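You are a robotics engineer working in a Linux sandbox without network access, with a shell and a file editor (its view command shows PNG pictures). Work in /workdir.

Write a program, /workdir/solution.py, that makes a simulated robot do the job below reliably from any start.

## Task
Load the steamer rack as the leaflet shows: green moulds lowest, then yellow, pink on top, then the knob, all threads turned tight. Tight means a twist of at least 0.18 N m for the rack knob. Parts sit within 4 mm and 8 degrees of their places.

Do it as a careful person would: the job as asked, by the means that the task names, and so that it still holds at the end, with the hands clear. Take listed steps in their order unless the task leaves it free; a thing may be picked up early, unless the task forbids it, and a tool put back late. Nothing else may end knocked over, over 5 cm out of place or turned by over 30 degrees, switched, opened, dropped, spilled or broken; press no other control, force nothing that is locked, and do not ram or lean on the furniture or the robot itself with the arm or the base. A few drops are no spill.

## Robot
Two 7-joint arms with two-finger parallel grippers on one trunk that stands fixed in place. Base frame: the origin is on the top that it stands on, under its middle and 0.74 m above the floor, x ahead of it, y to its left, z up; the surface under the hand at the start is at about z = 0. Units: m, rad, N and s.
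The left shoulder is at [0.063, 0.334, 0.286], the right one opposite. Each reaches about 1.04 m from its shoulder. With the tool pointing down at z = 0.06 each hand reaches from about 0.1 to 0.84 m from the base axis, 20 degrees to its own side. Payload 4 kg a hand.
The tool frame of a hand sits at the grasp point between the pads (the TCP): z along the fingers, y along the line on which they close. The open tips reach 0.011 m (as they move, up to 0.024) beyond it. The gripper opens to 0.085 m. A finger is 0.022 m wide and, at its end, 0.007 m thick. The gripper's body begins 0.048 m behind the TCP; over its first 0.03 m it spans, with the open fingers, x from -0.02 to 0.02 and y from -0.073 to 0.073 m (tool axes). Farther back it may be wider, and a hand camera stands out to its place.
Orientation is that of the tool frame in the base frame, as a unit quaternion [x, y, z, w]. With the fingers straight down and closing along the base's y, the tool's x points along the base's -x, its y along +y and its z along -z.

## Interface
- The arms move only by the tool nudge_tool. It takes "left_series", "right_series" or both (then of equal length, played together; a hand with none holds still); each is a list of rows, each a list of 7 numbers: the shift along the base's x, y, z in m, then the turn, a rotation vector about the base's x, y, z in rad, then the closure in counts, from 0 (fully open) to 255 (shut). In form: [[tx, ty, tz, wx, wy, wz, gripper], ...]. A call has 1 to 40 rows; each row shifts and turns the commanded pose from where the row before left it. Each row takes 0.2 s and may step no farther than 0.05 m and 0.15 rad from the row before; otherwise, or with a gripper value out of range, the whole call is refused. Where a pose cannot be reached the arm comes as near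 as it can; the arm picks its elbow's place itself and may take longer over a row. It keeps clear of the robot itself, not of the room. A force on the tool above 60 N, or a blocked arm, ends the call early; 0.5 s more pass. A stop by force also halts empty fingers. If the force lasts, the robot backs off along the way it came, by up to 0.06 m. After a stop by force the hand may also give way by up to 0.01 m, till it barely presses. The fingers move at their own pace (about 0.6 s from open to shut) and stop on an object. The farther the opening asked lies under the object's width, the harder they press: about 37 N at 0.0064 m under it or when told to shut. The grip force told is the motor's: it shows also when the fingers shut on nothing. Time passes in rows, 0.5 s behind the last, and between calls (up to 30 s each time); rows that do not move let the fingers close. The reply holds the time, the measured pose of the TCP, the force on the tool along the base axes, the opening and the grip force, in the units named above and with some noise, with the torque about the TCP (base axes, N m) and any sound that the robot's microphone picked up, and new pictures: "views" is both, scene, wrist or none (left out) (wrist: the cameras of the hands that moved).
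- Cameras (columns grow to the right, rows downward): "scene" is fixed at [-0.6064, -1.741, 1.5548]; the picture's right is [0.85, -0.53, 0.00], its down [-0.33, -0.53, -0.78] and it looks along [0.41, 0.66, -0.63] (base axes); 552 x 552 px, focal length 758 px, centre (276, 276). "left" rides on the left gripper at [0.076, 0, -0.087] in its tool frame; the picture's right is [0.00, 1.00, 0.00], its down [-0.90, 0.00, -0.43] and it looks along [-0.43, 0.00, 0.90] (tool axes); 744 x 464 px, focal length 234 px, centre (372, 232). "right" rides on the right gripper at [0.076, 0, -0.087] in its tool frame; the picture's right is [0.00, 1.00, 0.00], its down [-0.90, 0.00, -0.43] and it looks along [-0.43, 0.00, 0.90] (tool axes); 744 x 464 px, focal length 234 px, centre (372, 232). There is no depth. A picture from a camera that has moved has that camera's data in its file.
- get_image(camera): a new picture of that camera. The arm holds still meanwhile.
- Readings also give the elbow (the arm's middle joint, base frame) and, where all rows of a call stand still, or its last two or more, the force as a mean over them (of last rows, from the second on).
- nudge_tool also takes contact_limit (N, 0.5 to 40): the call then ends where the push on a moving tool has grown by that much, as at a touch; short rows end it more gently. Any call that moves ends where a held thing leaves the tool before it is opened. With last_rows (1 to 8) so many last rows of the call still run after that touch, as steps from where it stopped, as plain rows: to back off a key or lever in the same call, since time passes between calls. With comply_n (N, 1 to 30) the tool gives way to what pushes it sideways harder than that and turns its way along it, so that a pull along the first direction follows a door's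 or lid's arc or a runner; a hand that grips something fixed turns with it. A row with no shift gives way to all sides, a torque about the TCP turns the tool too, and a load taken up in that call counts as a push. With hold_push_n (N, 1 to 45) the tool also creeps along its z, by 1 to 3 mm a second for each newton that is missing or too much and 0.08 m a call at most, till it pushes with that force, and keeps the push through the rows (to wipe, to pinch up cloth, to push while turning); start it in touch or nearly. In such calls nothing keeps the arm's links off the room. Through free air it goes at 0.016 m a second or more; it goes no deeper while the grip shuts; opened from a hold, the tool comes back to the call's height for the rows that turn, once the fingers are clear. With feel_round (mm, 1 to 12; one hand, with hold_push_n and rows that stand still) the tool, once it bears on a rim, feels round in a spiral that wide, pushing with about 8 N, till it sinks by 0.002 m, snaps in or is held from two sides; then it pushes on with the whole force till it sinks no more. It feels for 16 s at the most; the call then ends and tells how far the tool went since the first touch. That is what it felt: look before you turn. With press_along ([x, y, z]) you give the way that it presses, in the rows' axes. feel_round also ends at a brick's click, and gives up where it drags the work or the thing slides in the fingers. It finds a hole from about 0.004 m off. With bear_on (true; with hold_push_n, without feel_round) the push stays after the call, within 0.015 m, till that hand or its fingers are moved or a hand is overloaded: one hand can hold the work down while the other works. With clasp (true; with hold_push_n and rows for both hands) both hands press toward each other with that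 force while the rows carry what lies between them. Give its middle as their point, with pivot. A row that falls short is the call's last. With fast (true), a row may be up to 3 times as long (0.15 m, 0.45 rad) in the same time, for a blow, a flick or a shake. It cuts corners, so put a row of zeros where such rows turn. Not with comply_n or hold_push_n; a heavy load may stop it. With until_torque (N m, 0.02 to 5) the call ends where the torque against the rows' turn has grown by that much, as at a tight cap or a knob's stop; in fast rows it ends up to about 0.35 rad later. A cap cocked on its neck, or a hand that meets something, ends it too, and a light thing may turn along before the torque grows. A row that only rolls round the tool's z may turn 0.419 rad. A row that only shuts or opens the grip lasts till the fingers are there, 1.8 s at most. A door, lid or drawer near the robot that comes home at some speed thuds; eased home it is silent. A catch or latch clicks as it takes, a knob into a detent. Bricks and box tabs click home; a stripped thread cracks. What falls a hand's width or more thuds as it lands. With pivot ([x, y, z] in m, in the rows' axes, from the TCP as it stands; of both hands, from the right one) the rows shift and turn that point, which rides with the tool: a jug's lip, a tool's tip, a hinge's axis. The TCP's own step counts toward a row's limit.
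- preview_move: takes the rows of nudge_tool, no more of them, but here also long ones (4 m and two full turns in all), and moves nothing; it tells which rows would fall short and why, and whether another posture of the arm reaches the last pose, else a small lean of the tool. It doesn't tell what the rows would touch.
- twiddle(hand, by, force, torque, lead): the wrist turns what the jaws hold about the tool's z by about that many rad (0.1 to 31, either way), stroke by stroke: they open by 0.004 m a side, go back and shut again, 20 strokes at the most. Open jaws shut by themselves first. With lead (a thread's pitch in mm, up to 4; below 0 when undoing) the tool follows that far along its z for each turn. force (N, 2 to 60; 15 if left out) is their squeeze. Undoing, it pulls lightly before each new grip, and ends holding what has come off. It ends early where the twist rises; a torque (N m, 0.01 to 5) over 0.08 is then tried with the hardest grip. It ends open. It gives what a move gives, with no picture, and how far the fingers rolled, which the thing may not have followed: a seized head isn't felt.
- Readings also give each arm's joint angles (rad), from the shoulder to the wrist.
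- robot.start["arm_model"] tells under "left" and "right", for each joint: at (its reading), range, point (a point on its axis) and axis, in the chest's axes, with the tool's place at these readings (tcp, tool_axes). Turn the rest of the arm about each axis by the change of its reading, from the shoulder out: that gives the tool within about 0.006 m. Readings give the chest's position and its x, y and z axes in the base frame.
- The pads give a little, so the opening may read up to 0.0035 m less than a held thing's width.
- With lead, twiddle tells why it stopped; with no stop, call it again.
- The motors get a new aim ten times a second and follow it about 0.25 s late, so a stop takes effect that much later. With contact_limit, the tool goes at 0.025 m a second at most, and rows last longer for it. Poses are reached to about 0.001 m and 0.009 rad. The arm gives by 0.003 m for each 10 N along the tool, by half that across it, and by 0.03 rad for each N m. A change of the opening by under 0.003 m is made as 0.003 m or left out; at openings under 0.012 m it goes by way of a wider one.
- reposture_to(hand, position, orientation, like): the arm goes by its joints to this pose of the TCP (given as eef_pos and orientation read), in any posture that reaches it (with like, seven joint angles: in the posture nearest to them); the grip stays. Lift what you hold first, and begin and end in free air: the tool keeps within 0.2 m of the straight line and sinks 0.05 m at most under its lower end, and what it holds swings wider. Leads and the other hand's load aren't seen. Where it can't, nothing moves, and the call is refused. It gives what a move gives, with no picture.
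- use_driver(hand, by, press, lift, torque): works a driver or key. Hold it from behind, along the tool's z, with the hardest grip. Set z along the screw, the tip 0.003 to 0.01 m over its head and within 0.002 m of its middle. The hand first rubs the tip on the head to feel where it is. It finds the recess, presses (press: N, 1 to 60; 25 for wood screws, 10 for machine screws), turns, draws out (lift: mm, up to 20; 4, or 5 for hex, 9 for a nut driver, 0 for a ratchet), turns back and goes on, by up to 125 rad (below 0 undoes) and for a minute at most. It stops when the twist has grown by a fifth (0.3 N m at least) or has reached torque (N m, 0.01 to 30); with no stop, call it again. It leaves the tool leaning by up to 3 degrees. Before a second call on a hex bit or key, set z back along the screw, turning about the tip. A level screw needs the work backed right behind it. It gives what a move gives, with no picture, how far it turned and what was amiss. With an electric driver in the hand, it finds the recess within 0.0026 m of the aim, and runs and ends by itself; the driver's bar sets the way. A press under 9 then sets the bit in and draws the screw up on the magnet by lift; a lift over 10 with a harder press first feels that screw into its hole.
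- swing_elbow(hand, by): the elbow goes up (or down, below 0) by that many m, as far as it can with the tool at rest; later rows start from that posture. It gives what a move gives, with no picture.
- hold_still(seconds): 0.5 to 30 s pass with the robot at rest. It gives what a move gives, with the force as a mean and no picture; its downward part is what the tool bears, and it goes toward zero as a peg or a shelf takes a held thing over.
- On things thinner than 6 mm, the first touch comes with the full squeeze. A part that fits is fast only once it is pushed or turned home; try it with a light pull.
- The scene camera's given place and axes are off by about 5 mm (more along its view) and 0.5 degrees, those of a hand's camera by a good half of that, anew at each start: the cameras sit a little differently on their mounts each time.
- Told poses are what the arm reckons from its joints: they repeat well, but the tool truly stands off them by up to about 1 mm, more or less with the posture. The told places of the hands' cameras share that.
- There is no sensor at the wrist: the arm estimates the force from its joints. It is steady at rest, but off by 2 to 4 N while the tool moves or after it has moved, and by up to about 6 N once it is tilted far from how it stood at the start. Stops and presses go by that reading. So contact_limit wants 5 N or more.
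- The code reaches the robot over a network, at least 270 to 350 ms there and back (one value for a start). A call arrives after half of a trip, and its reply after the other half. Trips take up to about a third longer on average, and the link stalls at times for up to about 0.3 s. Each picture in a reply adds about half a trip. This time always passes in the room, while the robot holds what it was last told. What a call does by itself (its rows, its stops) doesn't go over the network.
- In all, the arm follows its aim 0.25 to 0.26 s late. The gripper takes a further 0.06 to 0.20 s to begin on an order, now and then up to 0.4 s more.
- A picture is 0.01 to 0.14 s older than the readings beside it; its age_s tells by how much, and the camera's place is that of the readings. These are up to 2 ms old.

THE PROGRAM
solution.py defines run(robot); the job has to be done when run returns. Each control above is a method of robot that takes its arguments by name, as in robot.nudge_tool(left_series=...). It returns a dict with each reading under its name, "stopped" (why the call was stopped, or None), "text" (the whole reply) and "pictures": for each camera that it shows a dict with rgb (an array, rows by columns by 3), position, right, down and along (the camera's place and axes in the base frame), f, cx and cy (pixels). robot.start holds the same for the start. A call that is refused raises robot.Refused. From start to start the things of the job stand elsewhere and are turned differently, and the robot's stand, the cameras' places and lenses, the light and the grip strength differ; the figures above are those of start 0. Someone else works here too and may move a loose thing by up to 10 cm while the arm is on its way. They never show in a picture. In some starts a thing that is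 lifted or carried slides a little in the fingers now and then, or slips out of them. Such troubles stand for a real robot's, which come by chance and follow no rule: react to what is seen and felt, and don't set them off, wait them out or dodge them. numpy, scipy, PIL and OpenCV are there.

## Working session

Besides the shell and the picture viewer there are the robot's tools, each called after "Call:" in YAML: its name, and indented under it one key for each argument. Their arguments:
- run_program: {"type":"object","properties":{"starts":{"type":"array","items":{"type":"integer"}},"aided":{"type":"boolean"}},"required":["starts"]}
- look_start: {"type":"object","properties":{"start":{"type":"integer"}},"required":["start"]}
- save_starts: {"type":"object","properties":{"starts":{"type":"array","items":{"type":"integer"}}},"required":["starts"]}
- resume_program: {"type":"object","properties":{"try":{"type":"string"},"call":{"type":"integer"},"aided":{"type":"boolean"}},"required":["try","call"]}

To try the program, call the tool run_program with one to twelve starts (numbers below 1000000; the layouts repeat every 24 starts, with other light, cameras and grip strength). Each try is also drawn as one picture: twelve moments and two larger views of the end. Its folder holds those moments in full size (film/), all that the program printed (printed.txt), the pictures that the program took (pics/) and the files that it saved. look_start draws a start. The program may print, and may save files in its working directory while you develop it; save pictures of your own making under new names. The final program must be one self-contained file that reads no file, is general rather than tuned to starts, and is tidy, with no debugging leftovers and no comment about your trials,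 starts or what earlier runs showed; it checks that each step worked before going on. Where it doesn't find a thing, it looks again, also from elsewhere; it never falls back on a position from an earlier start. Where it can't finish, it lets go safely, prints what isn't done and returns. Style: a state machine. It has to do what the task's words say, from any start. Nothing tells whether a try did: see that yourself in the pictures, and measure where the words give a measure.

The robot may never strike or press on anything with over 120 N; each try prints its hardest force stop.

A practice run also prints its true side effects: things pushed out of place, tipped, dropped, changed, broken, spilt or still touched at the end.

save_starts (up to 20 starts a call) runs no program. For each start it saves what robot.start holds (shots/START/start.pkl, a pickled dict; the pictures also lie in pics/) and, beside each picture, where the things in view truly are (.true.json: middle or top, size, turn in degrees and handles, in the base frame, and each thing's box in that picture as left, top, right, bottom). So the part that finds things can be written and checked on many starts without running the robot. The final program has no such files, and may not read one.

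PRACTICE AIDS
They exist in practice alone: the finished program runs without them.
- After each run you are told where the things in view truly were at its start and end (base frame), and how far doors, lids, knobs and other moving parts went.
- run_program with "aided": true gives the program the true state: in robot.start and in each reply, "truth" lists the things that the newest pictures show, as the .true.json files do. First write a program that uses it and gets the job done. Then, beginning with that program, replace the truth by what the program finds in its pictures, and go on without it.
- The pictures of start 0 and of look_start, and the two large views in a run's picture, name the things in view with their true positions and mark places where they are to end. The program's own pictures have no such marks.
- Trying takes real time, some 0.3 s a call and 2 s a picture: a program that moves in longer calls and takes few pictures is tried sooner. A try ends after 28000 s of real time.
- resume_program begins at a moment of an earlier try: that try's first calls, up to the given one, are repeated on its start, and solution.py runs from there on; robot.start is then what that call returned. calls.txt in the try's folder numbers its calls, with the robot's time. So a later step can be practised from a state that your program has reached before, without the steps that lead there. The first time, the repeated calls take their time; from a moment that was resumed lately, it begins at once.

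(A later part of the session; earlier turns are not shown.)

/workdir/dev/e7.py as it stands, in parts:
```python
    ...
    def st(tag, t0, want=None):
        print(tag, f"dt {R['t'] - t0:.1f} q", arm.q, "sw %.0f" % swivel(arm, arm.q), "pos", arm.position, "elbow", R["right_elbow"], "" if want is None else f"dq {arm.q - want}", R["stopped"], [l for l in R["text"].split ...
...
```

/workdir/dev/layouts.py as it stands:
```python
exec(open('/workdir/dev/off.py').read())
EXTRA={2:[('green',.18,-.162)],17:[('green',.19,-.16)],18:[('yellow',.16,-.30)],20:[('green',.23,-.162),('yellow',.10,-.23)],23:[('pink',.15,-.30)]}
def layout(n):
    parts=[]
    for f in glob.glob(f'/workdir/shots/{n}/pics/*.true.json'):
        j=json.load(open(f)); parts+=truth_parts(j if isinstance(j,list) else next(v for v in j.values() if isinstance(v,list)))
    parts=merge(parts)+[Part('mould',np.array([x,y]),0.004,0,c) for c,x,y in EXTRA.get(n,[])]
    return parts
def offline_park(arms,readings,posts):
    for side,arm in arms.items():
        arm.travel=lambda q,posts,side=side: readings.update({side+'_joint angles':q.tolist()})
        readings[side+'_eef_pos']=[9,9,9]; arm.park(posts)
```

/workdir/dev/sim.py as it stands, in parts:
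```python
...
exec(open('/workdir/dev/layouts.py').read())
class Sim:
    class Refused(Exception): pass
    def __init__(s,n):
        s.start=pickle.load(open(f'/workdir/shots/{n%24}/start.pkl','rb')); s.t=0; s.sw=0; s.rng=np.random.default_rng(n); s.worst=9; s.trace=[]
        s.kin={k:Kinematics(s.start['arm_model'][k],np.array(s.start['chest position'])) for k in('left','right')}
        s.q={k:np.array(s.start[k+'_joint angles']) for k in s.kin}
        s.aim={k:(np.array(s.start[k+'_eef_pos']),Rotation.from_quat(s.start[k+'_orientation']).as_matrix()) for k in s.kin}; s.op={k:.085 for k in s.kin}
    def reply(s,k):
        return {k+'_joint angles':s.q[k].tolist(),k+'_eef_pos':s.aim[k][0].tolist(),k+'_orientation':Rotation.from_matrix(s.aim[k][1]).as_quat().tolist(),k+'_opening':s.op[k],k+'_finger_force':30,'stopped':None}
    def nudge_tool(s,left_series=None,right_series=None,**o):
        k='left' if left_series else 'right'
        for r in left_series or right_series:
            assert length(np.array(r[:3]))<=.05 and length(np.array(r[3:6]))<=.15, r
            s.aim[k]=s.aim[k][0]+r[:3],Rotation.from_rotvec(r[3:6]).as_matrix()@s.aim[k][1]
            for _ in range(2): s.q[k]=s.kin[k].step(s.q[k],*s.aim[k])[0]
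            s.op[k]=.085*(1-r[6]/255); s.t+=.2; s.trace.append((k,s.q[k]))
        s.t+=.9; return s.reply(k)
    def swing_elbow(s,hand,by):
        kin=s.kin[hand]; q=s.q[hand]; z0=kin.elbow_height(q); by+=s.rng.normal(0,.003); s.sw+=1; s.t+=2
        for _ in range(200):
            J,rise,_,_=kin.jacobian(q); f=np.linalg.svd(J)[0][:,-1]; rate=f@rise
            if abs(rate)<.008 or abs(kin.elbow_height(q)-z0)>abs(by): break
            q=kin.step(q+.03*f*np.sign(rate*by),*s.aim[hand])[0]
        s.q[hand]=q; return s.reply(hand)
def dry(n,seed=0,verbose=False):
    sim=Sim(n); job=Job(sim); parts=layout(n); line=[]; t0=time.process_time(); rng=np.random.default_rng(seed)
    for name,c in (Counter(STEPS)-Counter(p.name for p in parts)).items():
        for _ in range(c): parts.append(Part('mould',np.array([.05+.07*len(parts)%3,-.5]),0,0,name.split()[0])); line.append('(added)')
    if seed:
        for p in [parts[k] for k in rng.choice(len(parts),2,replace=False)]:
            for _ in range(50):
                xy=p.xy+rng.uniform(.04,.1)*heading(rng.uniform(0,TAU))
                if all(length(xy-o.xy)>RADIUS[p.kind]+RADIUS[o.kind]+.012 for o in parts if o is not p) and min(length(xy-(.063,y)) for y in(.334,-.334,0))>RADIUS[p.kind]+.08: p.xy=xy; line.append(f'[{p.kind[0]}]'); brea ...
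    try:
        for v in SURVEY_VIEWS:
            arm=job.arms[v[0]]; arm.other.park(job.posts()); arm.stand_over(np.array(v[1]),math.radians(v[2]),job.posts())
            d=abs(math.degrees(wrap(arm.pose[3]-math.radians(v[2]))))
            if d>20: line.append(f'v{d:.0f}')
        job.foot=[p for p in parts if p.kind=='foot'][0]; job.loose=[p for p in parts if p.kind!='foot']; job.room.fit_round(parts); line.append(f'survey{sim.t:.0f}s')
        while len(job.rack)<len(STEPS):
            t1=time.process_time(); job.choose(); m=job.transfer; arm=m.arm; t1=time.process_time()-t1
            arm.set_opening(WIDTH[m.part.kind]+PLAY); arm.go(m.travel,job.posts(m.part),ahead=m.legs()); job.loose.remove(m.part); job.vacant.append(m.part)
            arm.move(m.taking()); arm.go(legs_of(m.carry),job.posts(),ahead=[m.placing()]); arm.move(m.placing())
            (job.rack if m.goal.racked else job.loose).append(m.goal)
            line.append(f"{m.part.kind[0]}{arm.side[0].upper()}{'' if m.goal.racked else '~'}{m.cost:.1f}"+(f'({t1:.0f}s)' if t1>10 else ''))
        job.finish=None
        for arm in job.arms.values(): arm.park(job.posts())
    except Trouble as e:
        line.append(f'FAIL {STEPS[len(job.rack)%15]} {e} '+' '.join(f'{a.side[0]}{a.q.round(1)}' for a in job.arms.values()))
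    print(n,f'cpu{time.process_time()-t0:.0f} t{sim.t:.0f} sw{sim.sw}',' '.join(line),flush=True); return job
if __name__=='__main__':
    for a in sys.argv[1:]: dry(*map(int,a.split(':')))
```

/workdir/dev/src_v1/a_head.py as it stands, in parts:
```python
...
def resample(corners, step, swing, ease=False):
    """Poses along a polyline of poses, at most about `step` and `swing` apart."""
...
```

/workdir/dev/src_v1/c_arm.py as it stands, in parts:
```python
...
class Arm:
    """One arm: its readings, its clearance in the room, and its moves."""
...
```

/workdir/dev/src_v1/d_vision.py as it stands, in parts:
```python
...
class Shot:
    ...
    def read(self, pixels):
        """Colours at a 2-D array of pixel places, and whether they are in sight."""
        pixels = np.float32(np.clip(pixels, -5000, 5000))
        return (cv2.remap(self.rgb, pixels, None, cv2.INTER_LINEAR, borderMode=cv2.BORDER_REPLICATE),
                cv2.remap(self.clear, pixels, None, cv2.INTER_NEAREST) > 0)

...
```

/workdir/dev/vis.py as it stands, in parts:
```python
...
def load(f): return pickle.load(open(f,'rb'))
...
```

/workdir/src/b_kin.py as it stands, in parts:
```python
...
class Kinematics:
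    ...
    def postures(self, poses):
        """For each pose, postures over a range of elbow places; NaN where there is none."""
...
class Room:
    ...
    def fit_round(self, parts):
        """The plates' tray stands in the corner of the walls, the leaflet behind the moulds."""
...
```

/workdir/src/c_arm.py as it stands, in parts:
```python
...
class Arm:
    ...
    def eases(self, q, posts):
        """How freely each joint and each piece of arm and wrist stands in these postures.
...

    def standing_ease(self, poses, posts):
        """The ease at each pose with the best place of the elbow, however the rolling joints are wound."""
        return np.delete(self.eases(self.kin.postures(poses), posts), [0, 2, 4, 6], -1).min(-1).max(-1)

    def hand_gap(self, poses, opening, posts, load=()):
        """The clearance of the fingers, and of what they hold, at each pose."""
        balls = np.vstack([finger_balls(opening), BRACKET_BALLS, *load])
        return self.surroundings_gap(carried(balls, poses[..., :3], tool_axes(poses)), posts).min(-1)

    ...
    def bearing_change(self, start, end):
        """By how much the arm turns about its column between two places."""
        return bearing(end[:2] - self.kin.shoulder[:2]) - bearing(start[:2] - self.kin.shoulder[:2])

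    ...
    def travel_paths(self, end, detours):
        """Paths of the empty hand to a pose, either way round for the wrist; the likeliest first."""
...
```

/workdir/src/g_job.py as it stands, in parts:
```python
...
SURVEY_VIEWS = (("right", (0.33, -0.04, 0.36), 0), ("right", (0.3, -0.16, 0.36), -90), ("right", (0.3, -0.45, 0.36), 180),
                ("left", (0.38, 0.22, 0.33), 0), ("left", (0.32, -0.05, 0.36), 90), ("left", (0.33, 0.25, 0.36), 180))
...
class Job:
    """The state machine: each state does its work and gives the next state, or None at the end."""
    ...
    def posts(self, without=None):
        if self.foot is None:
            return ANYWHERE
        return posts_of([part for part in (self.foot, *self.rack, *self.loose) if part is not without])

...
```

```bash
cd /workdir; ls shots/7/pics runs/011_start7 | head -40; cat > /tmp/lay.py <<'E'
exec(open('/workdir/dev/layouts.py').read())
for n in range(24):
    ps=layout(n); st=pickle.load(open(f'/workdir/shots/{n}/start.pkl','rb'))
    f=[p for p in ps if p.kind=='foot'][0]
    pl=[p.xy.round(2).tolist() for p in ps if p.kind=='plate']; m=np.array([p.xy for p in ps if p.kind=='mould'])
    sp=[p.xy.round(2).tolist() for p in ps if p.kind in('spacer','knob')]
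    print(n,'foot',f.xy.round(2),'pl',pl,'m',m.min(0).round(2),m.max(0).round(2),'sk',sp)
    print('    L',np.round(st['left_eef_pos'],2),np.round(st['left_joint angles'],1),'el',np.round(st['left_elbow'],2),'R',np.round(st['right_eef_pos'],2),np.round(st['right_joint angles'],1),np.round(st['right_elbow'],2))
E
OMP_NUM_THREADS=1 python3 /tmp/lay.py
```

```text
runs/011_start7:
calls.txt
film
film.png
log.txt
pics
printed.txt
s001.pkl
s002.pkl
s003.pkl
s004.pkl
s005.pkl
s006.pkl
s007.pkl
s008.pkl
s009.pkl
s010.pkl
s011.pkl
s012.pkl
solution.py

shots/7/pics:
000_left.json
000_left.png
000_left.true.json
000_right.json
000_right.png
000_right.true.json
000_scene.json
000_scene.png
000_scene.true.json
0 foot [ 0.25 -0.14] pl [[0.26, 0.22], [0.26, 0.05], [0.4, 0.14]] m [ 0.09 -0.47] [ 0.39 -0.31] sk [[0.37, 0.36], [0.43, 0.36], [0.4, -0.12]]
    L [ 0.54 -0.06  0.32] [ 0.7  0.8  0.1  0.5 -0.1  1.8  2.5] el [0.3  0.13 0.57] R [ 0.16 -0.66  0.33] [-1.5  0.1 -0.3  1.7  0.   1.4 -1.9] [ 0.06 -0.37  0.71]
1 foot [ 0.19 -0.21] pl [[0.2, 0.16], [0.2, 0.0], [0.34, 0.08]] m [-0.01 -0.52] [ 0.34 -0.34] sk [[0.41, 0.29], [0.32, 0.29], [0.37, -0.22]]
    L [ 0.54 -0.06  0.31] [ 0.7  0.8  0.1  0.6 -0.   1.7  2.5] el [0.3  0.14 0.57] R [ 0.21 -0.31  0.35] [ 1.2 -0.6  0.5  2.   0.2  1.6  2.4] [-0.02 -0.53  0.65]
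2 foot [ 0.24 -0.01] pl [[0.21, 0.37], [0.21, 0.2], [0.35, 0.28]] m [-0.   -0.32] [ 0.34 -0.16] sk [[0.23, 0.49], [0.35, 0.51], [0.37, 0.13]]
    L [0.52 0.16 0.25] [ 0.9  0.6  0.9  1.4  2.7 -1.3  0. ] el [0.22 0.16 0.64] R [ 0.44 -0.32  0.28] [-0.9  0.7 -1.6  1.7  0.7  1.5  2.3] [ 0.22 -0.55  0.6 ]
3 foot [ 0.33 -0.22] pl [[0.29, 0.17], [0.29, 0.0], [0.43, 0.08]] m [ 0.17 -0.52] [ 0.44 -0.35] sk [[0.47, 0.19], [0.51, 0.29], [0.45, -0.19]]
    L [ 0.54 -0.01  0.29] [ 0.5  0.7 -0.3  0.9  0.2  1.6  2.4] el [0.31 0.2  0.6 ] R [ 0.41 -0.63  0.31] [-0.6  0.4  0.2  1.4 -0.1  1.4 -2.4] [ 0.18 -0.42  0.68]
4 foot [ 0.3  -0.14] pl [[0.25, 0.22], [0.25, 0.06], [0.39, 0.14]] m [ 0.06 -0.49] [ 0.39 -0.29] sk [[0.41, 0.29], [0.35, 0.35], [0.42, -0.13]]
    L [ 0.38 -0.01  0.25] [ 0.8  0.4 -0.1  1.5  0.   1.2  2.3] el [0.18 0.21 0.67] R [ 0.4  -0.61  0.25] [-0.5  0.4  0.3  1.6 -0.1  1.2 -2.4] [ 0.19 -0.41  0.68]
5 foot [0.4 0. ] pl [[0.31, 0.37], [0.31, 0.2], [0.45, 0.28]] m [ 0.16 -0.32] [ 0.45 -0.16] sk [[0.41, 0.52], [0.44, 0.4], [0.43, 0.16]]
    L [0.45 0.11 0.25] [ 0.1  0.4 -0.6  1.6  0.2  1.2  2.4] el [0.23 0.31 0.67] R [ 0.46 -0.29  0.33] [-2.2 -0.8 -1.3  1.5 -0.8  1.8 -2.3] [ 0.24 -0.08  0.57]
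6 foot [0.19 0.  ] pl [[0.21, 0.37], [0.21, 0.2], [0.35, 0.28]] m [-0.02 -0.32] [ 0.34 -0.16] sk [[0.37, 0.53], [0.35, 0.48], [0.35, 0.14]]
    L [0.44 0.13 0.28] [-1.9 -0.9 -1.3  1.5 -0.9  1.8 -2.7] el [0.16 0.   0.53] R [ 0.44 -0.32  0.27] [-0.9  0.7 -1.6  1.7  0.7  1.5  2.3] [ 0.23 -0.55  0.6 ]
7 foot [0.4 0. ] pl [[0.31, 0.37], [0.31, 0.2], [0.45, 0.28]] m [ 0.27 -0.32] [ 0.46 -0.15] sk [[0.36, 0.54], [0.5, 0.5], [0.46, 0.16]]
    L [0.43 0.15 0.28] [-0.   0.3 -0.7  1.6  0.2  1.3  2.5] el [0.2  0.34 0.68] R [ 0.46 -0.28  0.3 ] [-0.7  0.6 -1.5  1.6  0.6  1.5  2.4] [ 0.24 -0.5   0.63]
8 foot [ 0.4 -0. ] pl [[0.29, 0.36], [0.3, 0.2], [0.44, 0.29]] m [ 0.16 -0.32] [ 0.44 -0.16] sk [[0.4, 0.54], [0.49, 0.43], [0.46, 0.17]]
    L [0.45 0.09 0.3 ] [-0.1  0.6 -1.1  1.4  0.5  1.5  2.1] el [0.29 0.36 0.64] R [ 0.47 -0.27  0.29] [-0.7  0.7 -1.4  1.6  0.6  1.5  2.4] [ 0.25 -0.49  0.63]
9 foot [ 0.38 -0.22] pl [[0.27, 0.16], [0.29, 0.0], [0.42, 0.1]] m [ 0.2  -0.52] [ 0.44 -0.36] sk [[0.44, 0.26], [0.46, 0.22], [0.45, -0.02]]
    L [ 0.38 -0.    0.27] [ 0.8  0.4 -0.1  1.5  0.   1.3  2.3] el [0.18 0.22 0.68] R [ 0.46 -0.5   0.28] [ 0.1  0.4  0.8  1.6 -0.3  1.3 -2.5] [ 0.22 -0.31  0.67]
10 foot [ 0.3 -0.2] pl [[0.29, 0.17], [0.29, 0.0], [0.43, 0.09]] m [ 0.18 -0.52] [ 0.46 -0.35] sk [[0.42, 0.23], [0.47, 0.21], [0.45, -0.06]]
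    L [ 0.54 -0.01  0.31] [ 0.5  0.7 -0.3  0.8  0.2  1.6  2.4] el [0.31 0.2  0.6 ] R [ 0.43 -0.48  0.32] [ 1.8 -0.8  1.4  1.6  0.8  1.7  2.7] [ 0.15 -0.61  0.59]
11 foot [ 0.29 -0.16] pl [[0.25, 0.22], [0.25, 0.05], [0.39, 0.13]] m [ 0.21 -0.47] [ 0.39 -0.29] sk [[0.39, 0.33], [0.37, 0.26], [0.43, -0.16]]
    L [ 0.54 -0.07  0.33] [ 0.7  0.9 -0.1  0.5  0.1  1.8  2.4] el [0.32 0.14 0.56] R [ 0.34 -0.5   0.32] [-0.3  0.   0.3  1.8 -0.   1.3 -2.6] [ 0.08 -0.34  0.71]
12 foot [0.29 0.01] pl [[0.31, 0.37], [0.31, 0.2], [0.45, 0.28]] m [ 0.09 -0.32] [ 0.45 -0.16] sk [[0.45, 0.42], [0.41, 0.49], [0.46, 0.16]]
    L [0.53 0.12 0.3 ] [-0.1  0.7 -1.1  1.2  0.6  1.6  2.3] el [0.33 0.36 0.61] R [ 0.42 -0.18  0.29] [-0.2  0.3 -0.8  1.6  0.2  1.3  2.5] [ 0.18 -0.37  0.69]
13 foot [0.42 0.01] pl [[0.27, 0.36], [0.27, 0.2], [0.41, 0.28]] m [ 0.17 -0.35] [ 0.46 -0.14] sk [[0.39, 0.42], [0.44, 0.52], [0.42, 0.14]]
    L [0.44 0.14 0.29] [-0.1  0.4 -0.8  1.5  0.3  1.3  2.4] el [0.21 0.35 0.68] R [ 0.53 -0.28  0.22] [-0.5  0.7 -1.1  1.5  0.6  1.3  2.5] [ 0.29 -0.46  0.61]
14 foot [ 0.4 -0. ] pl [[0.31, 0.37], [0.31, 0.2], [0.45, 0.28]] m [ 0.16 -0.32] [ 0.44 -0.16] sk [[0.48, 0.54], [0.47, 0.43], [0.46, 0.16]]
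    L [0.53 0.12 0.31] [-0.1  0.7 -1.1  1.2  0.6  1.6  2.3] el [0.33 0.36 0.61] R [ 0.49 -0.24  0.29] [-0.5  0.6 -1.2  1.5  0.5  1.4  2.4] [ 0.25 -0.45  0.64]
15 foot [ 0.31 -0.16] pl [[0.26, 0.22], [0.26, 0.05], [0.4, 0.14]] m [ 0.12 -0.46] [ 0.4 -0.3] sk [[0.39, 0.24], [0.34, 0.36], [0.43, -0.11]]
    L [ 0.38 -0.03  0.27] [ 0.8  0.4 -0.1  1.4  0.1  1.3  2.3] el [0.19 0.21 0.67] R [ 0.41 -0.63  0.25] [-0.6  0.4  0.2  1.5 -0.1  1.2 -2.4] [ 0.2  -0.43  0.67]
16 foot [ 0.3 -0.2] pl [[0.28, 0.16], [0.28, -0.0], [0.42, 0.08]] m [ 0.15 -0.53] [ 0.45 -0.35] sk [[0.27, 0.32], [0.42, 0.32], [0.43, -0.04]]
    L [ 0.54 -0.07  0.3 ] [ 0.6  0.9 -0.3  0.6  0.2  1.7  2.4] el [0.32 0.15 0.56] R [ 0.47 -0.58  0.28] [-0.2  0.5  0.5  1.4 -0.2  1.4 -2.4] [ 0.24 -0.38  0.66]
17 foot [0.26 0.  ] pl [[0.21, 0.37], [0.21, 0.2], [0.35, 0.28]] m [ 0.06 -0.32] [ 0.37 -0.15] sk [[0.38, 0.53], [0.38, 0.44], [0.36, 0.14]]
    L [0.45 0.1  0.22] [ 0.7  0.4  0.3  1.6 -0.1  1.1  2.7] el [0.19 0.22 0.67] R [ 0.46 -0.28  0.29] [ 2.3 -0.7  1.5  1.6  0.7  1.6  2.3] [ 0.26 -0.52  0.6 ]
18 foot [0.38 0.  ] pl [[0.3, 0.36], [0.3, 0.2], [0.44, 0.27]] m [ 0.16 -0.31] [ 0.45 -0.16] sk [[0.43, 0.5], [0.28, 0.51], [0.42, 0.16]]
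    L [0.52 0.17 0.25] [-0.1  0.6 -0.7  1.4  0.4  1.3  2.5] el [0.28 0.36 0.64] R [ 0.46 -0.29  0.28] [-0.8  0.7 -1.5  1.6  0.7  1.5  2.3] [ 0.24 -0.52  0.61]
19 foot [ 0.4  -0.01] pl [[0.31, 0.37], [0.31, 0.2], [0.45, 0.28]] m [ 0.18 -0.32] [ 0.45 -0.15] sk [[0.46, 0.56], [0.49, 0.41], [0.44, 0.17]]
    L [0.53 0.13 0.22] [ 0.   0.6 -0.7  1.4  0.4  1.2  2.4] el [0.3  0.33 0.63] R [ 0.48 -0.25  0.28] [-0.5  0.5 -1.   1.5  0.4  1.3  2.6] [ 0.23 -0.42  0.66]
20 foot [0.26 0.01] pl [[0.26, 0.37], [0.26, 0.2], [0.4, 0.28]] m [ 0.1  -0.32] [ 0.41 -0.16] sk [[0.28, 0.51], [0.39, 0.38], [0.38, 0.16]]
    L [0.52 0.14 0.22] [-0.2  0.7 -1.   1.4  0.6  1.3  2.3] el [0.33 0.38 0.6 ] R [ 0.48 -0.33  0.24] [-0.7  0.5 -1.   1.7  0.5  1.2  2.7] [ 0.21 -0.46  0.65]
21 foot [ 0.3  -0.16] pl [[0.26, 0.22], [0.26, 0.05], [0.4, 0.14]] m [ 0.11 -0.47] [ 0.4  -0.29] sk [[0.47, 0.37], [0.3, 0.34], [0.41, 0.02]]
    L [ 0.54 -0.01  0.32] [ 0.6  0.7 -0.1  0.8  0.1  1.6  2.5] el [0.3  0.19 0.6 ] R [ 0.29 -0.46  0.33] [-0.9 -0.1 -0.4  1.9 -0.   1.4 -2.6] [ 0.03 -0.3   0.7 ]
22 foot [ 0.42 -0.01] pl [[0.28, 0.37], [0.28, 0.21], [0.42, 0.29]] m [ 0.17 -0.32] [ 0.44 -0.16] sk [[0.46, 0.39], [0.48, 0.44], [0.43, 0.17]]
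    L [0.52 0.16 0.22] [-0.   0.6 -0.6  1.5  0.3  1.2  2.5] el [0.28 0.34 0.64] R [ 0.32 -0.2   0.34] [ 0.6 -0.1  0.1  1.8  0.   1.4  2.7] [ 0.04 -0.35  0.71]
23 foot [ 0.43 -0.03] pl [[0.3, 0.36], [0.3, 0.2], [0.44, 0.28]] m [ 0.15 -0.32] [ 0.46 -0.16] sk [[0.33, 0.5], [0.5, 0.49], [0.45, 0.16]]
    L [0.53 0.1  0.22] [ 0.2  0.6 -0.5  1.3  0.3  1.3  2.5] el [0.31 0.29 0.63] R [ 0.45 -0.31  0.34] [-0.8  0.9 -1.9  1.5  0.9  1.8  2.2] [ 0.28 -0.56  0.56]
```

View /workdir/start0/pics/000_scene.png

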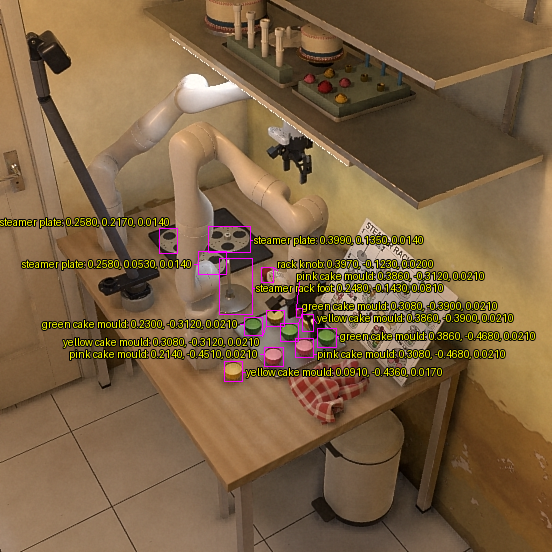

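```bash
cd /workdir; cat > /tmp/d1.py <<'E'
exec(open('/workdir/dev/sim.py').read().replace("__name__=='__main__'","False"))
for n in (7,1):
    sim=Sim(n); job=Job(sim); arm=job.arms['left']; posts=job.posts()
    print('q',arm.q,'pose',arm.pose); print('eases',arm.eases(arm.q,posts).round(1))
    start=arm.pose; places=np.array(PARKING['left'])
    poses = np.array([(*place, CRUISE, start[3] + arm.bearing_change(start, place) + by, 0) for place in places for by in (0, 0.7, -0.7, 1.4, -1.4)])
    print('standing',arm.standing_ease(poses,posts),arm.hand_gap(poses,arm.opening,posts))
    q=arm.kin.postures(poses[:1])[0]; print(q.round(2)); print(arm.eases(q,posts).round(1))
    for path in arm.travel_paths(poses[5],0):
        print(path[-1], arm.standing_ease(path[2:-2],posts), arm.hand_gap(resample(path,.015,.1),arm.opening,posts).min())
        break
E
OMP_NUM_THREADS=1 python3 /tmp/d1.py
```

```text
q [-0.047  0.346 -0.668  1.595  0.223  1.276  2.482] pose [ 0.434  0.154  0.284  0.002 -0.002]
eases [ 9.3  5.4  7.2  2.7  8.7  1.8  1.2  0.3  0.3  0.1 -0.7 -1.7 -0.8 -0.   0.5  2.7  4.4  5.   6.1  5.8]
standing [0.42  0.42  0.42  0.421 0.421 0.788 0.788 0.788 0.789 0.425] [0.031 0.039 0.033 0.039 0.019 0.032 0.039 0.032 0.039 0.021]
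[[-0.78  1.12 -2.24  2.26  0.79  1.72  1.14]
 [-0.9   1.   -2.15  2.26  0.78  1.58  1.3 ]
 [-1.02  0.87 -2.08  2.26  0.74  1.44  1.46]
 [-1.13  0.73 -2.01  2.26  0.68  1.31  1.64]
 [-1.25  0.59 -1.95  2.26  0.59  1.19  1.83]
 [-1.39  0.44 -1.92  2.26  0.47  1.09  2.05]
 [-1.6   0.29 -1.95  2.26  0.31  1.01  2.31]
 [-2.02  0.15 -2.2   2.26  0.15  0.97  2.57]
 [-3.04  0.11  3.21  2.28  0.01  0.97  2.8 ]
 [ 2.28  0.22  2.4   2.3  -0.17  1.01  3.07]
 [ 1.97  0.33  2.22  2.31 -0.3   1.06 -3.02]
 [ 1.79  0.45  2.17  2.31 -0.41  1.13 -2.83]
 [ 1.64  0.58  2.17  2.31 -0.5   1.23 -2.65]
 [ 1.51  0.71  2.2   2.31 -0.58  1.34 -2.48]
 [ 1.39  0.84  2.25  2.31 -0.62  1.47 -2.32]
 [ 1.28  0.97  2.31  2.31 -0.65  1.6  -2.16]
 [ 1.17  1.08  2.39  2.31 -0.66  1.73 -2.01]]
[[ 6.8  2.9  2.   0.5  6.8  0.3  5.7 -3.2 -5.  -7.  -9.1 -6.1 -3.4 -0.9  1.4  1.7  1.7  1.8  2.   3.3]
 [ 6.4  3.3  2.3  0.5  6.9  0.8  5.1 -3.3 -5.1 -7.2 -9.4 -6.3 -3.6 -1.   1.4  1.7  1.7  1.8  2.2  3.3]
 [ 6.1  3.7  2.5  0.5  7.   1.3  4.6 -3.2 -5.  -7.  -9.2 -6.2 -3.5 -0.9  1.4  1.7  1.7  1.8  2.2  3.3]
 [ 5.7  4.2  2.8  0.5  7.2  1.7  4.  -2.9 -4.6 -6.4 -8.5 -5.6 -3.1 -0.7  1.4  1.7  1.7  1.8  2.2  3.3]
 [ 5.3  4.6  2.9  0.5  7.5  2.1  3.3 -2.4 -3.9 -5.5 -7.3 -4.8 -2.5 -0.4  1.4  1.7  1.7  1.8  2.2  3.3]
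 [ 4.8  5.1  3.   0.5  7.9  2.4  2.6 -1.7 -2.9 -4.2 -5.7 -3.6 -1.7 -0.   1.4  1.7  1.7  1.8  2.2  3.3]
 [ 4.1  5.6  3.   0.5  8.4  2.7  1.8 -0.9 -1.6 -2.6 -3.6 -2.  -0.7  0.5  1.4  1.7  1.7  1.8  2.2  3.3]
 [ 2.7  6.1  2.1  0.5  9.   2.8  0.9  0.  -0.3 -0.8 -1.4 -0.4  0.4  1.   1.4  1.7  1.7  1.8  2.2  3.3]
 [-0.7  6.2 -1.2  0.4  9.4  2.8  0.1  0.9  0.9  0.8  0.6  1.1  1.4  1.5  1.4  1.7  1.7  1.8  2.2  3.3]
 [ 1.8  5.9  1.4  0.4  8.9  2.7 -0.8  1.6  2.3  2.7  2.9  2.9  2.4  1.9  1.4  1.7  1.7  1.8  2.2  3.3]
 [ 2.9  5.5  2.   0.3  8.4  2.5 -0.6  1.4  3.4  4.1  3.1  3.8  2.4  2.   1.4  1.7  1.7  1.8  2.2  3.3]
 [ 3.5  5.1  2.2  0.3  8.1  2.3  0.   1.3  4.   2.9  1.3  3.3  2.4  2.1  1.4  1.7  1.7  1.8  2.2  3.1]
 [ 4.   4.7  2.2  0.3  7.8  2.   0.6  1.1  3.4  1.7 -0.2  2.4  2.4  2.2  1.4  1.7  1.7  1.8  2.2  2.7]
 [ 4.4  4.2  2.1  0.3  7.5  1.6  1.2  1.1  2.7  0.8 -1.   2.   2.5  2.4  1.4  1.7  1.7  1.8  2.2  2.3]
 [ 4.8  3.8  2.   0.3  7.4  1.2  1.7  1.1  2.4  0.7 -0.3  2.2  2.7  2.7  1.4  1.7  1.7  1.8  2.2  1.9]
 [ 5.2  3.4  1.7  0.3  7.3  0.7  2.2  1.2  2.5  1.3  1.1  2.9  3.2  3.   1.4  1.7  1.7  1.8  2.   1.5]
 [ 5.6  3.   1.5  0.4  7.2  0.3  2.8  1.3  2.9  2.4  2.7  3.9  3.7  3.3  1.4  1.7  1.7  1.8  1.8  1. ]]
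[0.33  0.3   0.217 0.332 0.   ] [0.447 0.546 0.698 0.674 0.702 0.73  0.833 0.938] 0.031575221720069276
q [ 0.698  0.817  0.066  0.607 -0.049  1.719  2.482] pose [ 0.54 -0.06  0.31  0.    0.  ]
eases [ 7.1  3.9  9.2  1.2  9.3  0.3  1.2  1.1  3.9  3.1  0.8  0.9  0.6  0.2 -0.4  1.4  1.4  1.5  3.9  3.9]
standing [0.42  0.42  0.42  0.42  0.42  0.788 0.787 0.788 0.787 0.519] [0.037 0.039 0.029 0.039 0.03  0.038 0.039 0.029 0.039 0.031]
[[-0.78  1.12 -2.24  2.26  0.79  1.72  0.9 ]
 [-0.9   1.   -2.15  2.26  0.78  1.58  1.06]
 [-1.01  0.87 -2.08  2.26  0.74  1.44  1.22]
 [-1.13  0.73 -2.01  2.26  0.68  1.31  1.4 ]
 [-1.25  0.59 -1.95  2.26  0.59  1.19  1.59]
 [-1.39  0.44 -1.92  2.26  0.47  1.09  1.81]
 [-1.6   0.28 -1.95  2.26  0.31  1.01  2.07]
 [-2.02  0.15 -2.2   2.26  0.15  0.97  2.33]
 [-3.04  0.11  3.21  2.28  0.01  0.97  2.56]
 [ 2.28  0.22  2.4   2.31 -0.17  1.01  2.83]
 [ 1.97  0.33  2.22  2.31 -0.3   1.06  3.03]
 [ 1.79  0.45  2.17  2.31 -0.41  1.13 -3.07]
 [ 1.64  0.58  2.17  2.31 -0.5   1.23 -2.89]
 [ 1.51  0.71  2.2   2.31 -0.58  1.34 -2.72]
 [ 1.4   0.84  2.25  2.31 -0.62  1.47 -2.55]
 [ 1.28  0.97  2.31  2.31 -0.65  1.6  -2.4 ]
 [ 1.17  1.08  2.39  2.31 -0.66  1.73 -2.25]]
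[[ 6.8  2.9  2.   0.5  6.8  0.3  6.5 -3.2 -5.  -7.  -9.1 -6.1 -3.4 -0.9  1.4  1.7  1.7  1.8  2.4  3.8]
 [ 6.4  3.3  2.3  0.5  6.9  0.8  5.9 -3.3 -5.1 -7.2 -9.4 -6.3 -3.6 -1.   1.4  1.7  1.7  1.8  2.6  3.8]
 [ 6.1  3.7  2.5  0.5  7.   1.3  5.4 -3.2 -5.  -7.  -9.2 -6.2 -3.5 -0.9  1.4  1.7  1.7  1.8  2.6  3.8]
 [ 5.7  4.2  2.8  0.5  7.2  1.7  4.8 -2.9 -4.6 -6.4 -8.5 -5.6 -3.1 -0.7  1.4  1.7  1.7  1.8  2.6  3.8]
 [ 5.3  4.6  2.9  0.5  7.5  2.1  4.1 -2.4 -3.9 -5.5 -7.3 -4.8 -2.5 -0.4  1.4  1.7  1.7  1.8  2.6  3.8]
 [ 4.8  5.1  3.   0.5  7.9  2.4  3.4 -1.7 -2.9 -4.2 -5.7 -3.6 -1.7 -0.   1.4  1.7  1.7  1.8  2.6  3.8]
 [ 4.1  5.6  3.   0.5  8.4  2.7  2.6 -0.9 -1.6 -2.6 -3.6 -2.  -0.7  0.5  1.4  1.7  1.7  1.8  2.6  3.8]
 [ 2.7  6.1  2.1  0.5  9.   2.8  1.7  0.  -0.3 -0.8 -1.4 -0.4  0.4  1.   1.4  1.7  1.7  1.8  2.6  3.8]
 [-0.7  6.2 -1.2  0.4  9.4  2.8  0.9  0.9  0.9  0.8  0.6  1.1  1.4  1.5  1.4  1.7  1.7  1.8  2.6  3.8]
 [ 1.8  5.9  1.4  0.4  8.9  2.7  0.   1.6  2.3  2.7  2.9  2.9  2.4  1.9  1.4  1.7  1.7  1.8  2.6  3.8]
 [ 2.9  5.5  2.   0.3  8.4  2.5 -0.6  1.4  3.4  4.1  3.1  3.8  2.4  2.   1.4  1.7  1.7  1.8  2.6  3.7]
 [ 3.5  5.1  2.2  0.3  8.1  2.3 -0.8  1.3  4.   2.9  1.3  3.3  2.4  2.1  1.4  1.7  1.7  1.8  2.6  3.4]
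 [ 4.   4.7  2.2  0.3  7.8  2.  -0.2  1.1  3.4  1.7 -0.2  2.4  2.4  2.2  1.4  1.7  1.7  1.8  2.5  3. ]
 [ 4.4  4.2  2.1  0.3  7.5  1.6  0.4  1.1  2.7  0.8 -1.   2.   2.5  2.4  1.4  1.7  1.7  1.8  2.3  2.6]
 [ 4.8  3.8  2.   0.3  7.4  1.2  0.9  1.1  2.4  0.7 -0.3  2.2  2.7  2.7  1.4  1.7  1.7  1.8  2.   2.1]
 [ 5.2  3.4  1.7  0.3  7.3  0.7  1.4  1.2  2.5  1.3  1.1  2.9  3.2  3.   1.4  1.7  1.7  1.8  1.7  1.7]
 [ 5.6  3.   1.5  0.3  7.2  0.3  2.   1.3  2.9  2.4  2.7  3.9  3.7  3.3  1.4  1.7  1.7  1.8  1.4  1.2]]
[0.33  0.3   0.217 0.571 0.   ] [0.133 0.65  0.687 0.795 0.89  0.972 0.785 0.878] 0.016496907044468326
```

```bash
cd /workdir; python3 - <<'E'
s=open('dev/sim.py').read()
s=s.replace("""    try:
        for v in SURVEY_VIEWS:""","""    try:
        job.room.fit_round(parts); job.foot=[p for p in parts if p.kind=='foot'][0]; job.loose=[p for p in parts if p.kind!='foot']
        for v in SURVEY_VIEWS*VIEWS:""")
s=s.replace("class Sim:","VIEWS=int(os.environ.get('VIEWS',0))\nclass Sim:")
open('dev/sim.py','w').write(s)
E
export OMP_NUM_THREADS=1; (timeout 550 python3 dev/sim.py 7 1 5 4 0 3 > /tmp/a.txt 2>&1 &) ; timeout 550 python3 dev/sim.py 8 9 10 11 12 13 > /tmp/b.txt 2>&1; cat /tmp/a.txt /tmp/b.txt
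```

```text
7 cpu47 t402 sw23 survey0s pL0.9 mR0.5 mR0.2 mR0.5 sL1.0 pL1.1 mR0.8 mR0.2 mR0.3 sL1.0 pL0.6 mR0.4 mR0.3 mR0.3 kR1.0
1 cpu321 t339 sw36 survey0s pL1.0 mR1.0(20s) mR0.4 mR1.7 sL2.7 pL~0.4(28s) pL~0.4(34s) pL~0.6(36s) pL~0.4(42s) pL~0.3(26s) pL~0.4(36s) pL~0.6(37s) FAIL plate the left arm has no room to go on l[ 1.3  0.4  0.4  2.2 -0.6  0.6  1.9] r[ 0.3 -0.5  1.2  2.3  0.5  1.1 -2.6]
5 cpu62 t397 sw26 survey0s pL0.9 mR0.6 mR0.4 mR0.5 sL1.7 pL0.9 mR0.8 mR0.3 mR0.3 sL1.4 pL0.9 mR1.2 mR0.3 mR0.3 kR1.1
4 cpu24 t18 sw1 survey0s FAIL plate the left arm has no room to go on l[ 1.4  0.4  0.5  2.2  0.7  0.5 -1.8] r[-0.8 -0.1  0.6  2.3  0.1  1.  -2.5]
0 cpu32 t143 sw9 survey0s pL1.3 mR0.7(16s) mR0.9 mR0.7 sL1.2 FAIL plate the left arm has no room to go on l[ 2.   0.3  0.9  2.2  0.7  0.3 -1.3] r[-2.5 -0.1 -1.   2.2 -0.1  1.   1.6]
3 cpu53 t368 sw17 survey0s pL0.6 mR0.7(13s) mR0.4 mR0.6 sL0.8 pL0.8 mR0.9 mR0.6 mR0.6 sL0.7 pL0.8 mR0.7 mR0.3 mR0.5 kR0.8
8 cpu49 t362 sw12 survey0s pL2.7 mR0.5 mR0.2 mR0.5 sL0.6 pL0.5 mR1.3 mR0.2 mR0.3 sL0.8 pL0.7 mR0.4 mR0.3 mR0.2 kL0.5
9 cpu52 t336 sw16 survey0s pL1.1 mR0.5(16s) mR0.3 mR0.6 sL0.8 pL0.8 mR0.3 mR0.2 mR0.4 sL1.0 pL1.1 mR0.4 mR0.2 mR0.2 kL0.7
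10 cpu89 t408 sw26 survey0s pL1.1 mR0.7 mR0.9 mR1.2 sL0.9 pL0.6 mR0.6(12s) mR0.3 mR0.5 sL0.7 pR0.8(18s) mR0.6 mR0.3 mR0.4 kL0.5
```

```bash
cd /workdir; export OMP_NUM_THREADS=1; cat > /tmp/d2.py <<'E'
exec(open('/workdir/dev/sim.py').read().replace("__name__=='__main__'","False"))
_r=Arm.rehearse; _g=Arm.go
def go(self,legs,posts,ahead=()):
    print('GO',self.side,len(legs),len(ahead),'q',self.q.round(2),'pose',self.pose)
    def reh(s,reach,lg,p,floor=0.):
        r=_r(s,reach,lg,p,floor); print('   reh',len(lg),'q',s.q.round(2),'ease',s.eases(s.q,p).min().round(2),s.eases(s.q,p).argmin(), None if r is None else (len(r.q),r.cost.min().round(2),r.rises[r.cost.argmin()].round(2)))
        if r is None:
            for k in range(1,len(lg)+1):
                rr=_r(s,reach,lg[:k],p,floor)
                if rr is None: print('     fails at leg',k,lg[k-1][0],lg[k-1][-1]); break
                print('     ',k,rr.q.round(2))
        return r
    Arm.rehearse=reh
    try: _g(self,legs,posts,ahead)
    finally: Arm.rehearse=_r
Arm.go=go
dry(int(sys.argv[1]))
E
timeout 300 python3 /tmp/d2.py 4 | tail -40; timeout 250 python3 -m cProfile -s tottime dev/sim.py 3 | head -32
```

```text
GO right 2 0 q [-0.49  0.37  0.28  1.59 -0.11  1.19 -2.36] pose [ 0.405 -0.61   0.251  0.     0.   ]
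   reh 2 q [-0.49  0.37  0.28  1.59 -0.11  1.19 -2.36] ease -0.16 11 (1, np.float64(0.28), array([0., 0.]))
GO left 6 5 q [ 0.78  0.42 -0.06  1.51  0.03  1.22  2.3 ] pose [ 0.376 -0.012  0.252 -0.004 -0.002]
   reh 11 q [ 0.78  0.42 -0.06  1.51  0.03  1.22  2.3 ] ease 0.06 12 (3, np.float64(1.44), array([ 0.  ,  0.  ,  0.  ,  0.  ,  0.  ,  0.01,  0.  ,  0.  , -0.01, -0.01,  0.  ]))
   reh 7 q [ 1.26  0.11  0.55  2.19  0.17  0.45 -0.46] ease 0.73 3 (3, np.float64(0.85), array([ 0.  ,  0.01,  0.  ,  0.  , -0.01, -0.01,  0.  ]))
   reh 6 q [ 1.64  0.46  0.86  2.21  0.41  0.44 -1.55] ease 0.66 3 (3, np.float64(1.07), array([ 0.01,  0.  ,  0.  , -0.01, -0.01,  0.  ]))
   reh 6 q [ 1.42  0.39  0.54  2.21  0.69  0.52 -1.84] ease 0.68 3 None
     fails at leg 1 [0.387 0.109 0.154 3.466 0.549] [0.39  0.135 0.086 4.189 0.663]
4 cpu21 t18 sw1 survey0s FAIL plate the left arm has no room to go on l[ 1.4  0.4  0.5  2.2  0.7  0.5 -1.8] r[-0.8 -0.1  0.6  2.3  0.1  1.  -2.5]
3 cpu90 t368 sw17 survey0s pL0.6 mR0.7(20s) mR0.4(11s) mR0.6 sL0.8 pL0.8 mR0.9(14s) mR0.6 mR0.6 sL0.7 pL0.8 mR0.7 mR0.3 mR0.5 kR0.8
         40653786 function calls (40637510 primitive calls) in 91.347 seconds

   Ordered by: internal time

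   ncalls  tottime  percall  cumtime  percall filename:lineno(function)
   113100   14.144    0.000   24.645    0.000 b_kin.py:19(forward)
    14404    8.825    0.001    8.974    0.001 b_kin.py:151(post_gap)
   309650    7.649    0.000    7.649    0.000 {method 'reduce' of 'numpy.ufunc' objects}
   247885    6.439    0.000   17.793    0.000 numeric.py:1556(cross)
    13574    4.855    0.000   13.488    0.001 b_kin.py:162(ball_gap)
  1501714    3.949    0.000    6.201    0.000 numeric.py:1420(normalize_axis_tuple)
    31112    3.718    0.000    4.312    0.000 _linalg.py:1689(svd)
   100294    2.904    0.000    8.667    0.000 _linalg.py:2623(norm)
   750857    2.784    0.000   10.257    0.000 numeric.py:1482(moveaxis)
   234048    2.728    0.000    3.111    0.000 shape_base.py:380(stack)
    92407    2.470    0.000   35.586    0.000 b_kin.py:33(jacobian)
    61295    2.315    0.000   36.204    0.001 b_kin.py:39(step)
   254300    2.208    0.000    3.288    0.000 _stride_tricks_impl.py:340(_broadcast_to)
    61295    1.684    0.000    2.876    0.000 _linalg.py:382(solve)
     2183    1.266    0.001   34.733    0.016 b_kin.py:55(swings)
   287715    1.034    0.000    1.383    0.000 _twodim_base_impl.py:176(eye)
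   114770    0.977    0.000    1.095    0.000 _function_base_impl.py:1391(diff)
5476558/5475242    0.865    0.000    0.866    0.000 {built-in method builtins.len}
     7202    0.811    0.000    3.490    0.000 b_kin.py:190(gap)
  3003428    0.770    0.000    1.115    0.000 numeric.py:1469(<genexpr>)
   132136    0.696    0.000    1.441    0.000 shape_base.py:220(vstack)
   657944    0.644    0.000    0.644    0.000 {method 'astype' of 'numpy.ndarray' objects}
     6372    0.638    0.000   15.821    0.002 c_arm.py:97(eases)
  2597246    0.629    0.000    0.629    0.000 {built-in method numpy.lib.array_utils.normalize_axis_index}
  2244898    0.577    0.000    0.577    0.000 {method 'append' of 'list' objects}
  1989467    0.553    0.000    0.565    0.000 {built-in method builtins.isinstance}
```

```bash
cd /workdir; cat dev/e7.py; cat runs/015_start20/printed.txt | cut -c1-220 | head -70
```

```text
np.set_printoptions(precision=3, suppress=True, linewidth=200)
def swivel(arm, q):
    j = arm.kin.forward(q)[0]; span = j[5] - j[1]; u = span / length(span); side = np.cross(u, UP); side /= length(side); e = j[3] - j[1]
    return math.degrees(math.atan2(e @ side, e @ np.cross(side, u)))
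def run(robot):
    job = Job(robot); R = job.arms["left"].readings
    room = job.room; room.side_wall = 0.59; room.shelf_front = 0.3
    job.arms["left"].park(ANYWHERE)
    arm = job.arms["right"]; rng = np.random.default_rng(1)
    arm.stand_at(np.array([(0.1, -0.65, 0.27, -1.5, 0.2)]), ANYWHERE)
    def st(tag, t0, want=None):
        print(tag, f"dt {R['t'] - t0:.1f} q", arm.q, "sw %.0f" % swivel(arm, arm.q), "pos", arm.position, "elbow", R["right_elbow"], "" if want is None else f"dq {arm.q - want}", R["stopped"], [l for l in R["text"].split("\n") if not l.startswith(("right", "chest", "truth", "left", "t:"))])
    st("start", 0)
    for by in (-0.03, -0.1, -0.15, 0.1, 0.4, -0.05, 0.1, -0.2):
        t0 = R["t"]; arm.call(robot.swing_elbow, hand="right", by=by); st(f"swing {by}", t0)
    arm.aim = arm.position, arm.axes
    # rows against follow()
    for k in range(40):
        goal = np.array([rng.uniform(-0.1, 0.45), rng.uniform(-0.7, -0.1), rng.uniform(0.24, 0.3), arm.pose[3] + rng.uniform(-2, 2), rng.uniform(0, 0.66)])
        poses = resample([arm.pose, goal], 0.03, 0.13, True)[1:]
        track = arm.kin.follow(arm.q, poses)
        if arm.ease(track, ANYWHERE).min() < 0.1: continue
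        t0 = R["t"]; arm.glide(goal); st(f"glide {len(poses)} minslack {arm.kin.slack(track).min():.2f}", t0, track[-1])
    # reposture against like
    n = 0
    while n < 14:
        q = np.clip(arm.q + rng.normal(0, 0.35, 7), arm.kin.low + 0.1, arm.kin.high - 0.1)
        if arm.travel_gaps(q, ANYWHERE).min() < 0.02 or not arm.passable(arm.q, q, ANYWHERE) or arm.kin.forward(q)[2][2] < 0.3: continue
        n += 1; t0 = R["t"]; d = np.abs(q - arm.q).max()
        try: arm.reposture(q)
        except Trouble as e: print(e)
        st(f"repost {d:.2f} slack {arm.kin.slack(q):.2f}", t0, q)
start dt 10.7 q [-2.318  0.525 -1.297  1.721  0.415  1.47   2.574] sw 36 pos [ 0.1  -0.65  0.27] elbow [-0.0871, -0.474, 0.6531]  None []
swing -0.03 dt 1.4 q [-2.347  0.639 -1.461  1.719  0.518  1.536  2.435] sw 47 pos [ 0.1  -0.65  0.27] elbow [-0.1201, -0.4981, 0.6268]  None []
swing -0.1 dt 1.9 q [-2.293  0.97  -1.831  1.721  0.757  1.792  2.066] sw 76 pos [ 0.1  -0.65  0.27] elbow [-0.1772, -0.5789, 0.529]  None []
swing -0.15 dt 1.6 q [-2.168  1.21  -2.094  1.724  0.881  2.044  1.798] sw 100 pos [ 0.1  -0.65  0.27] elbow [-0.1732, -0.6449, 0.4401]  None []
swing 0.1 dt 1.7 q [-2.306  0.935 -1.796  1.719  0.738  1.765  2.101] sw 73 pos [ 0.1  -0.65  0.27] elbow [-0.174, -0.5699, 0.54]  None []
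swing 0.4 dt 3.0 q [-2.08   0.328 -0.822  1.726  0.197  1.391  2.852] sw 17 pos [ 0.1  -0.65  0.27] elbow [-0.0101, -0.4408, 0.6859]  None []
swing -0.05 dt 2.2 q [-2.342  0.606 -1.415  1.719  0.489  1.515  2.475] sw 44 pos [ 0.1  -0.65  0.27] elbow [-0.111, -0.4901, 0.6351]  None []
swing 0.1 dt 2.6 q [-1.925  0.281 -0.6    1.73   0.127  1.377  2.937] sw 11 pos [ 0.1  -0.65  0.27] elbow [0.0149, -0.4342, 0.6909]  None []
swing -0.2 dt 3.6 q [-2.257  1.056 -1.922  1.721  0.808  1.876  1.972] sw 85 pos [ 0.1  -0.65  0.27] elbow [-0.181, -0.6019, 0.4982]  None []
repost 0.65 slack 0.51 dt 3.2 q [-2.149  0.787 -1.881  1.279  1.407  1.485  1.876] sw 76 pos [ 0.148 -0.931  0.495] elbow [-0.1121, -0.568, 0.5871] dq [-0.022 -0.033  0.049  0.001 -0.055 -0.052  0.008] None []
repost 0.26 slack 0.67 dt 2.0 q [-2.285  0.518 -1.618  1.173  1.4    1.159  1.848] sw 52 pos [ 0.063 -0.973  0.638] elbow [-0.082, -0.4762, 0.6549] dq [-0.064 -0.152  0.243 -0.003 -0.271 -0.213  0.02 ] None []
repost 0.63 slack 0.52 dt 2.9 q [-2.531  0.108 -1.557  1.108  1.438  0.579  2.491] sw 12 pos [ 0.161 -0.881  0.921] elbow [0.021, -0.343, 0.7052] dq [-0.001 -0.016  0.027 -0.003 -0.033 -0.018  0.009] None []
repost 0.86 slack 0.53 dt 3.4 q [-2.562  0.089 -1.281  0.794  1.218  0.686  1.632] sw 12 pos [-0.04  -0.83   1.017] elbow [0.0279, -0.3391, 0.705] dq [-0.041  0.    -0.039  0.006 -0.001 -0.01   0.001] None []
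repost 0.62 slack 0.54 dt 2.9 q [-2.517  0.173 -1.538  1.03   1.833  0.562  1.421] sw 21 pos [ 0.091 -0.868  1.001] elbow [0.0, -0.3588, 0.7011] dq [-0.002 -0.008  0.017  0.002 -0.01  -0.016 -0.004] None []
repost 0.37 slack 0.22 dt 2.0 q [-2.77   0.044 -1.574  0.658  1.527  0.51   1.244] sw 6 pos [ 0.025 -0.721  1.158] elbow [0.045, -0.3229, 0.706] dq [ 0.065  0.006  0.042 -0.006  0.016  0.014  0.005] None []
repost 0.47 slack 0.61 dt 2.5 q [-2.445  0.435 -1.546  0.824  1.025  0.719  1.244] sw 53 pos [ 0.003 -0.975  0.861] elbow [-0.0791, -0.4311, 0.6698] dq [-0.004 -0.007  0.022  0.    -0.035 -0.014  0.011] None []
the right arm did not get to its posture: None
repost 0.80 slack 0.71 dt 8.0 q [-2.218  0.391 -0.569  0.922 -1.417  1.281  1.616] sw 18 pos [ 0.19  -0.877  0.818] elbow [-0.04, -0.4509, 0.6759] dq [ 0.057 -0.604  1.775  0.007 -2.057  0.355  0.832] None []
repost 0.31 slack 0.66 dt 2.0 q [-2.381  0.459 -0.335  0.949 -1.705  1.091  1.925] sw 12 pos [-0.068 -0.965  0.824] elbow [-0.0779, -0.4529, 0.664] dq [ 0.01  -0.003  0.019  0.001 -0.011  0.004 -0.001] None []
repost 0.59 slack 0.67 dt 2.5 q [-2.285 -0.131  0.033  1.094 -1.375  0.96   2.213] sw 0 pos [-0.015 -0.775  0.945] elbow [0.0919, -0.2851, 0.703] dq [ 0.098 -0.001  0.073 -0.001  0.024 -0.013 -0.002] None []
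repost 0.37 slack 0.40 dt 2.8 q [-2.562  0.063 -0.037  1.332 -1.031  0.71   2.192] sw 0 pos [-0.317 -0.81   0.701] elbow [0.035, -0.34, 0.706] dq [ 0.094 -0.005  0.102  0.002 -0.008  0.008 -0.003] None []
repost 0.74 slack 0.12 dt 3.3 q [-2.552  0.476  0.204  0.909 -0.871  0.969  2.932] sw -6 pos [-0.497 -0.815  0.574] elbow [-0.104, -0.4329, 0.659] dq [-0.004 -0.003 -0.008  0.004 -0.    -0.002 -0.003] None []
repost 0.47 slack 0.10 dt 2.3 q [-2.969  0.288  0.649  0.421 -1.272  1.155  2.939] sw -22 pos [-0.505 -0.489  0.935] elbow [-0.0631, -0.3449, 0.6881] dq [-0.015 -0.    -0.022 -0.014  0.019  0.005 -0.015] None []
repost 0.53 slack 0.10 dt 3.1 q [-2.962  0.473  0.674  0.951 -1.26   1.496  2.621] sw -22 pos [-0.572 -0.468  0.562] elbow [-0.1331, -0.358, 0.6581] dq [-0.008 -0.004 -0.016 -0.002  0.013 -0.006 -0.002] None []
```

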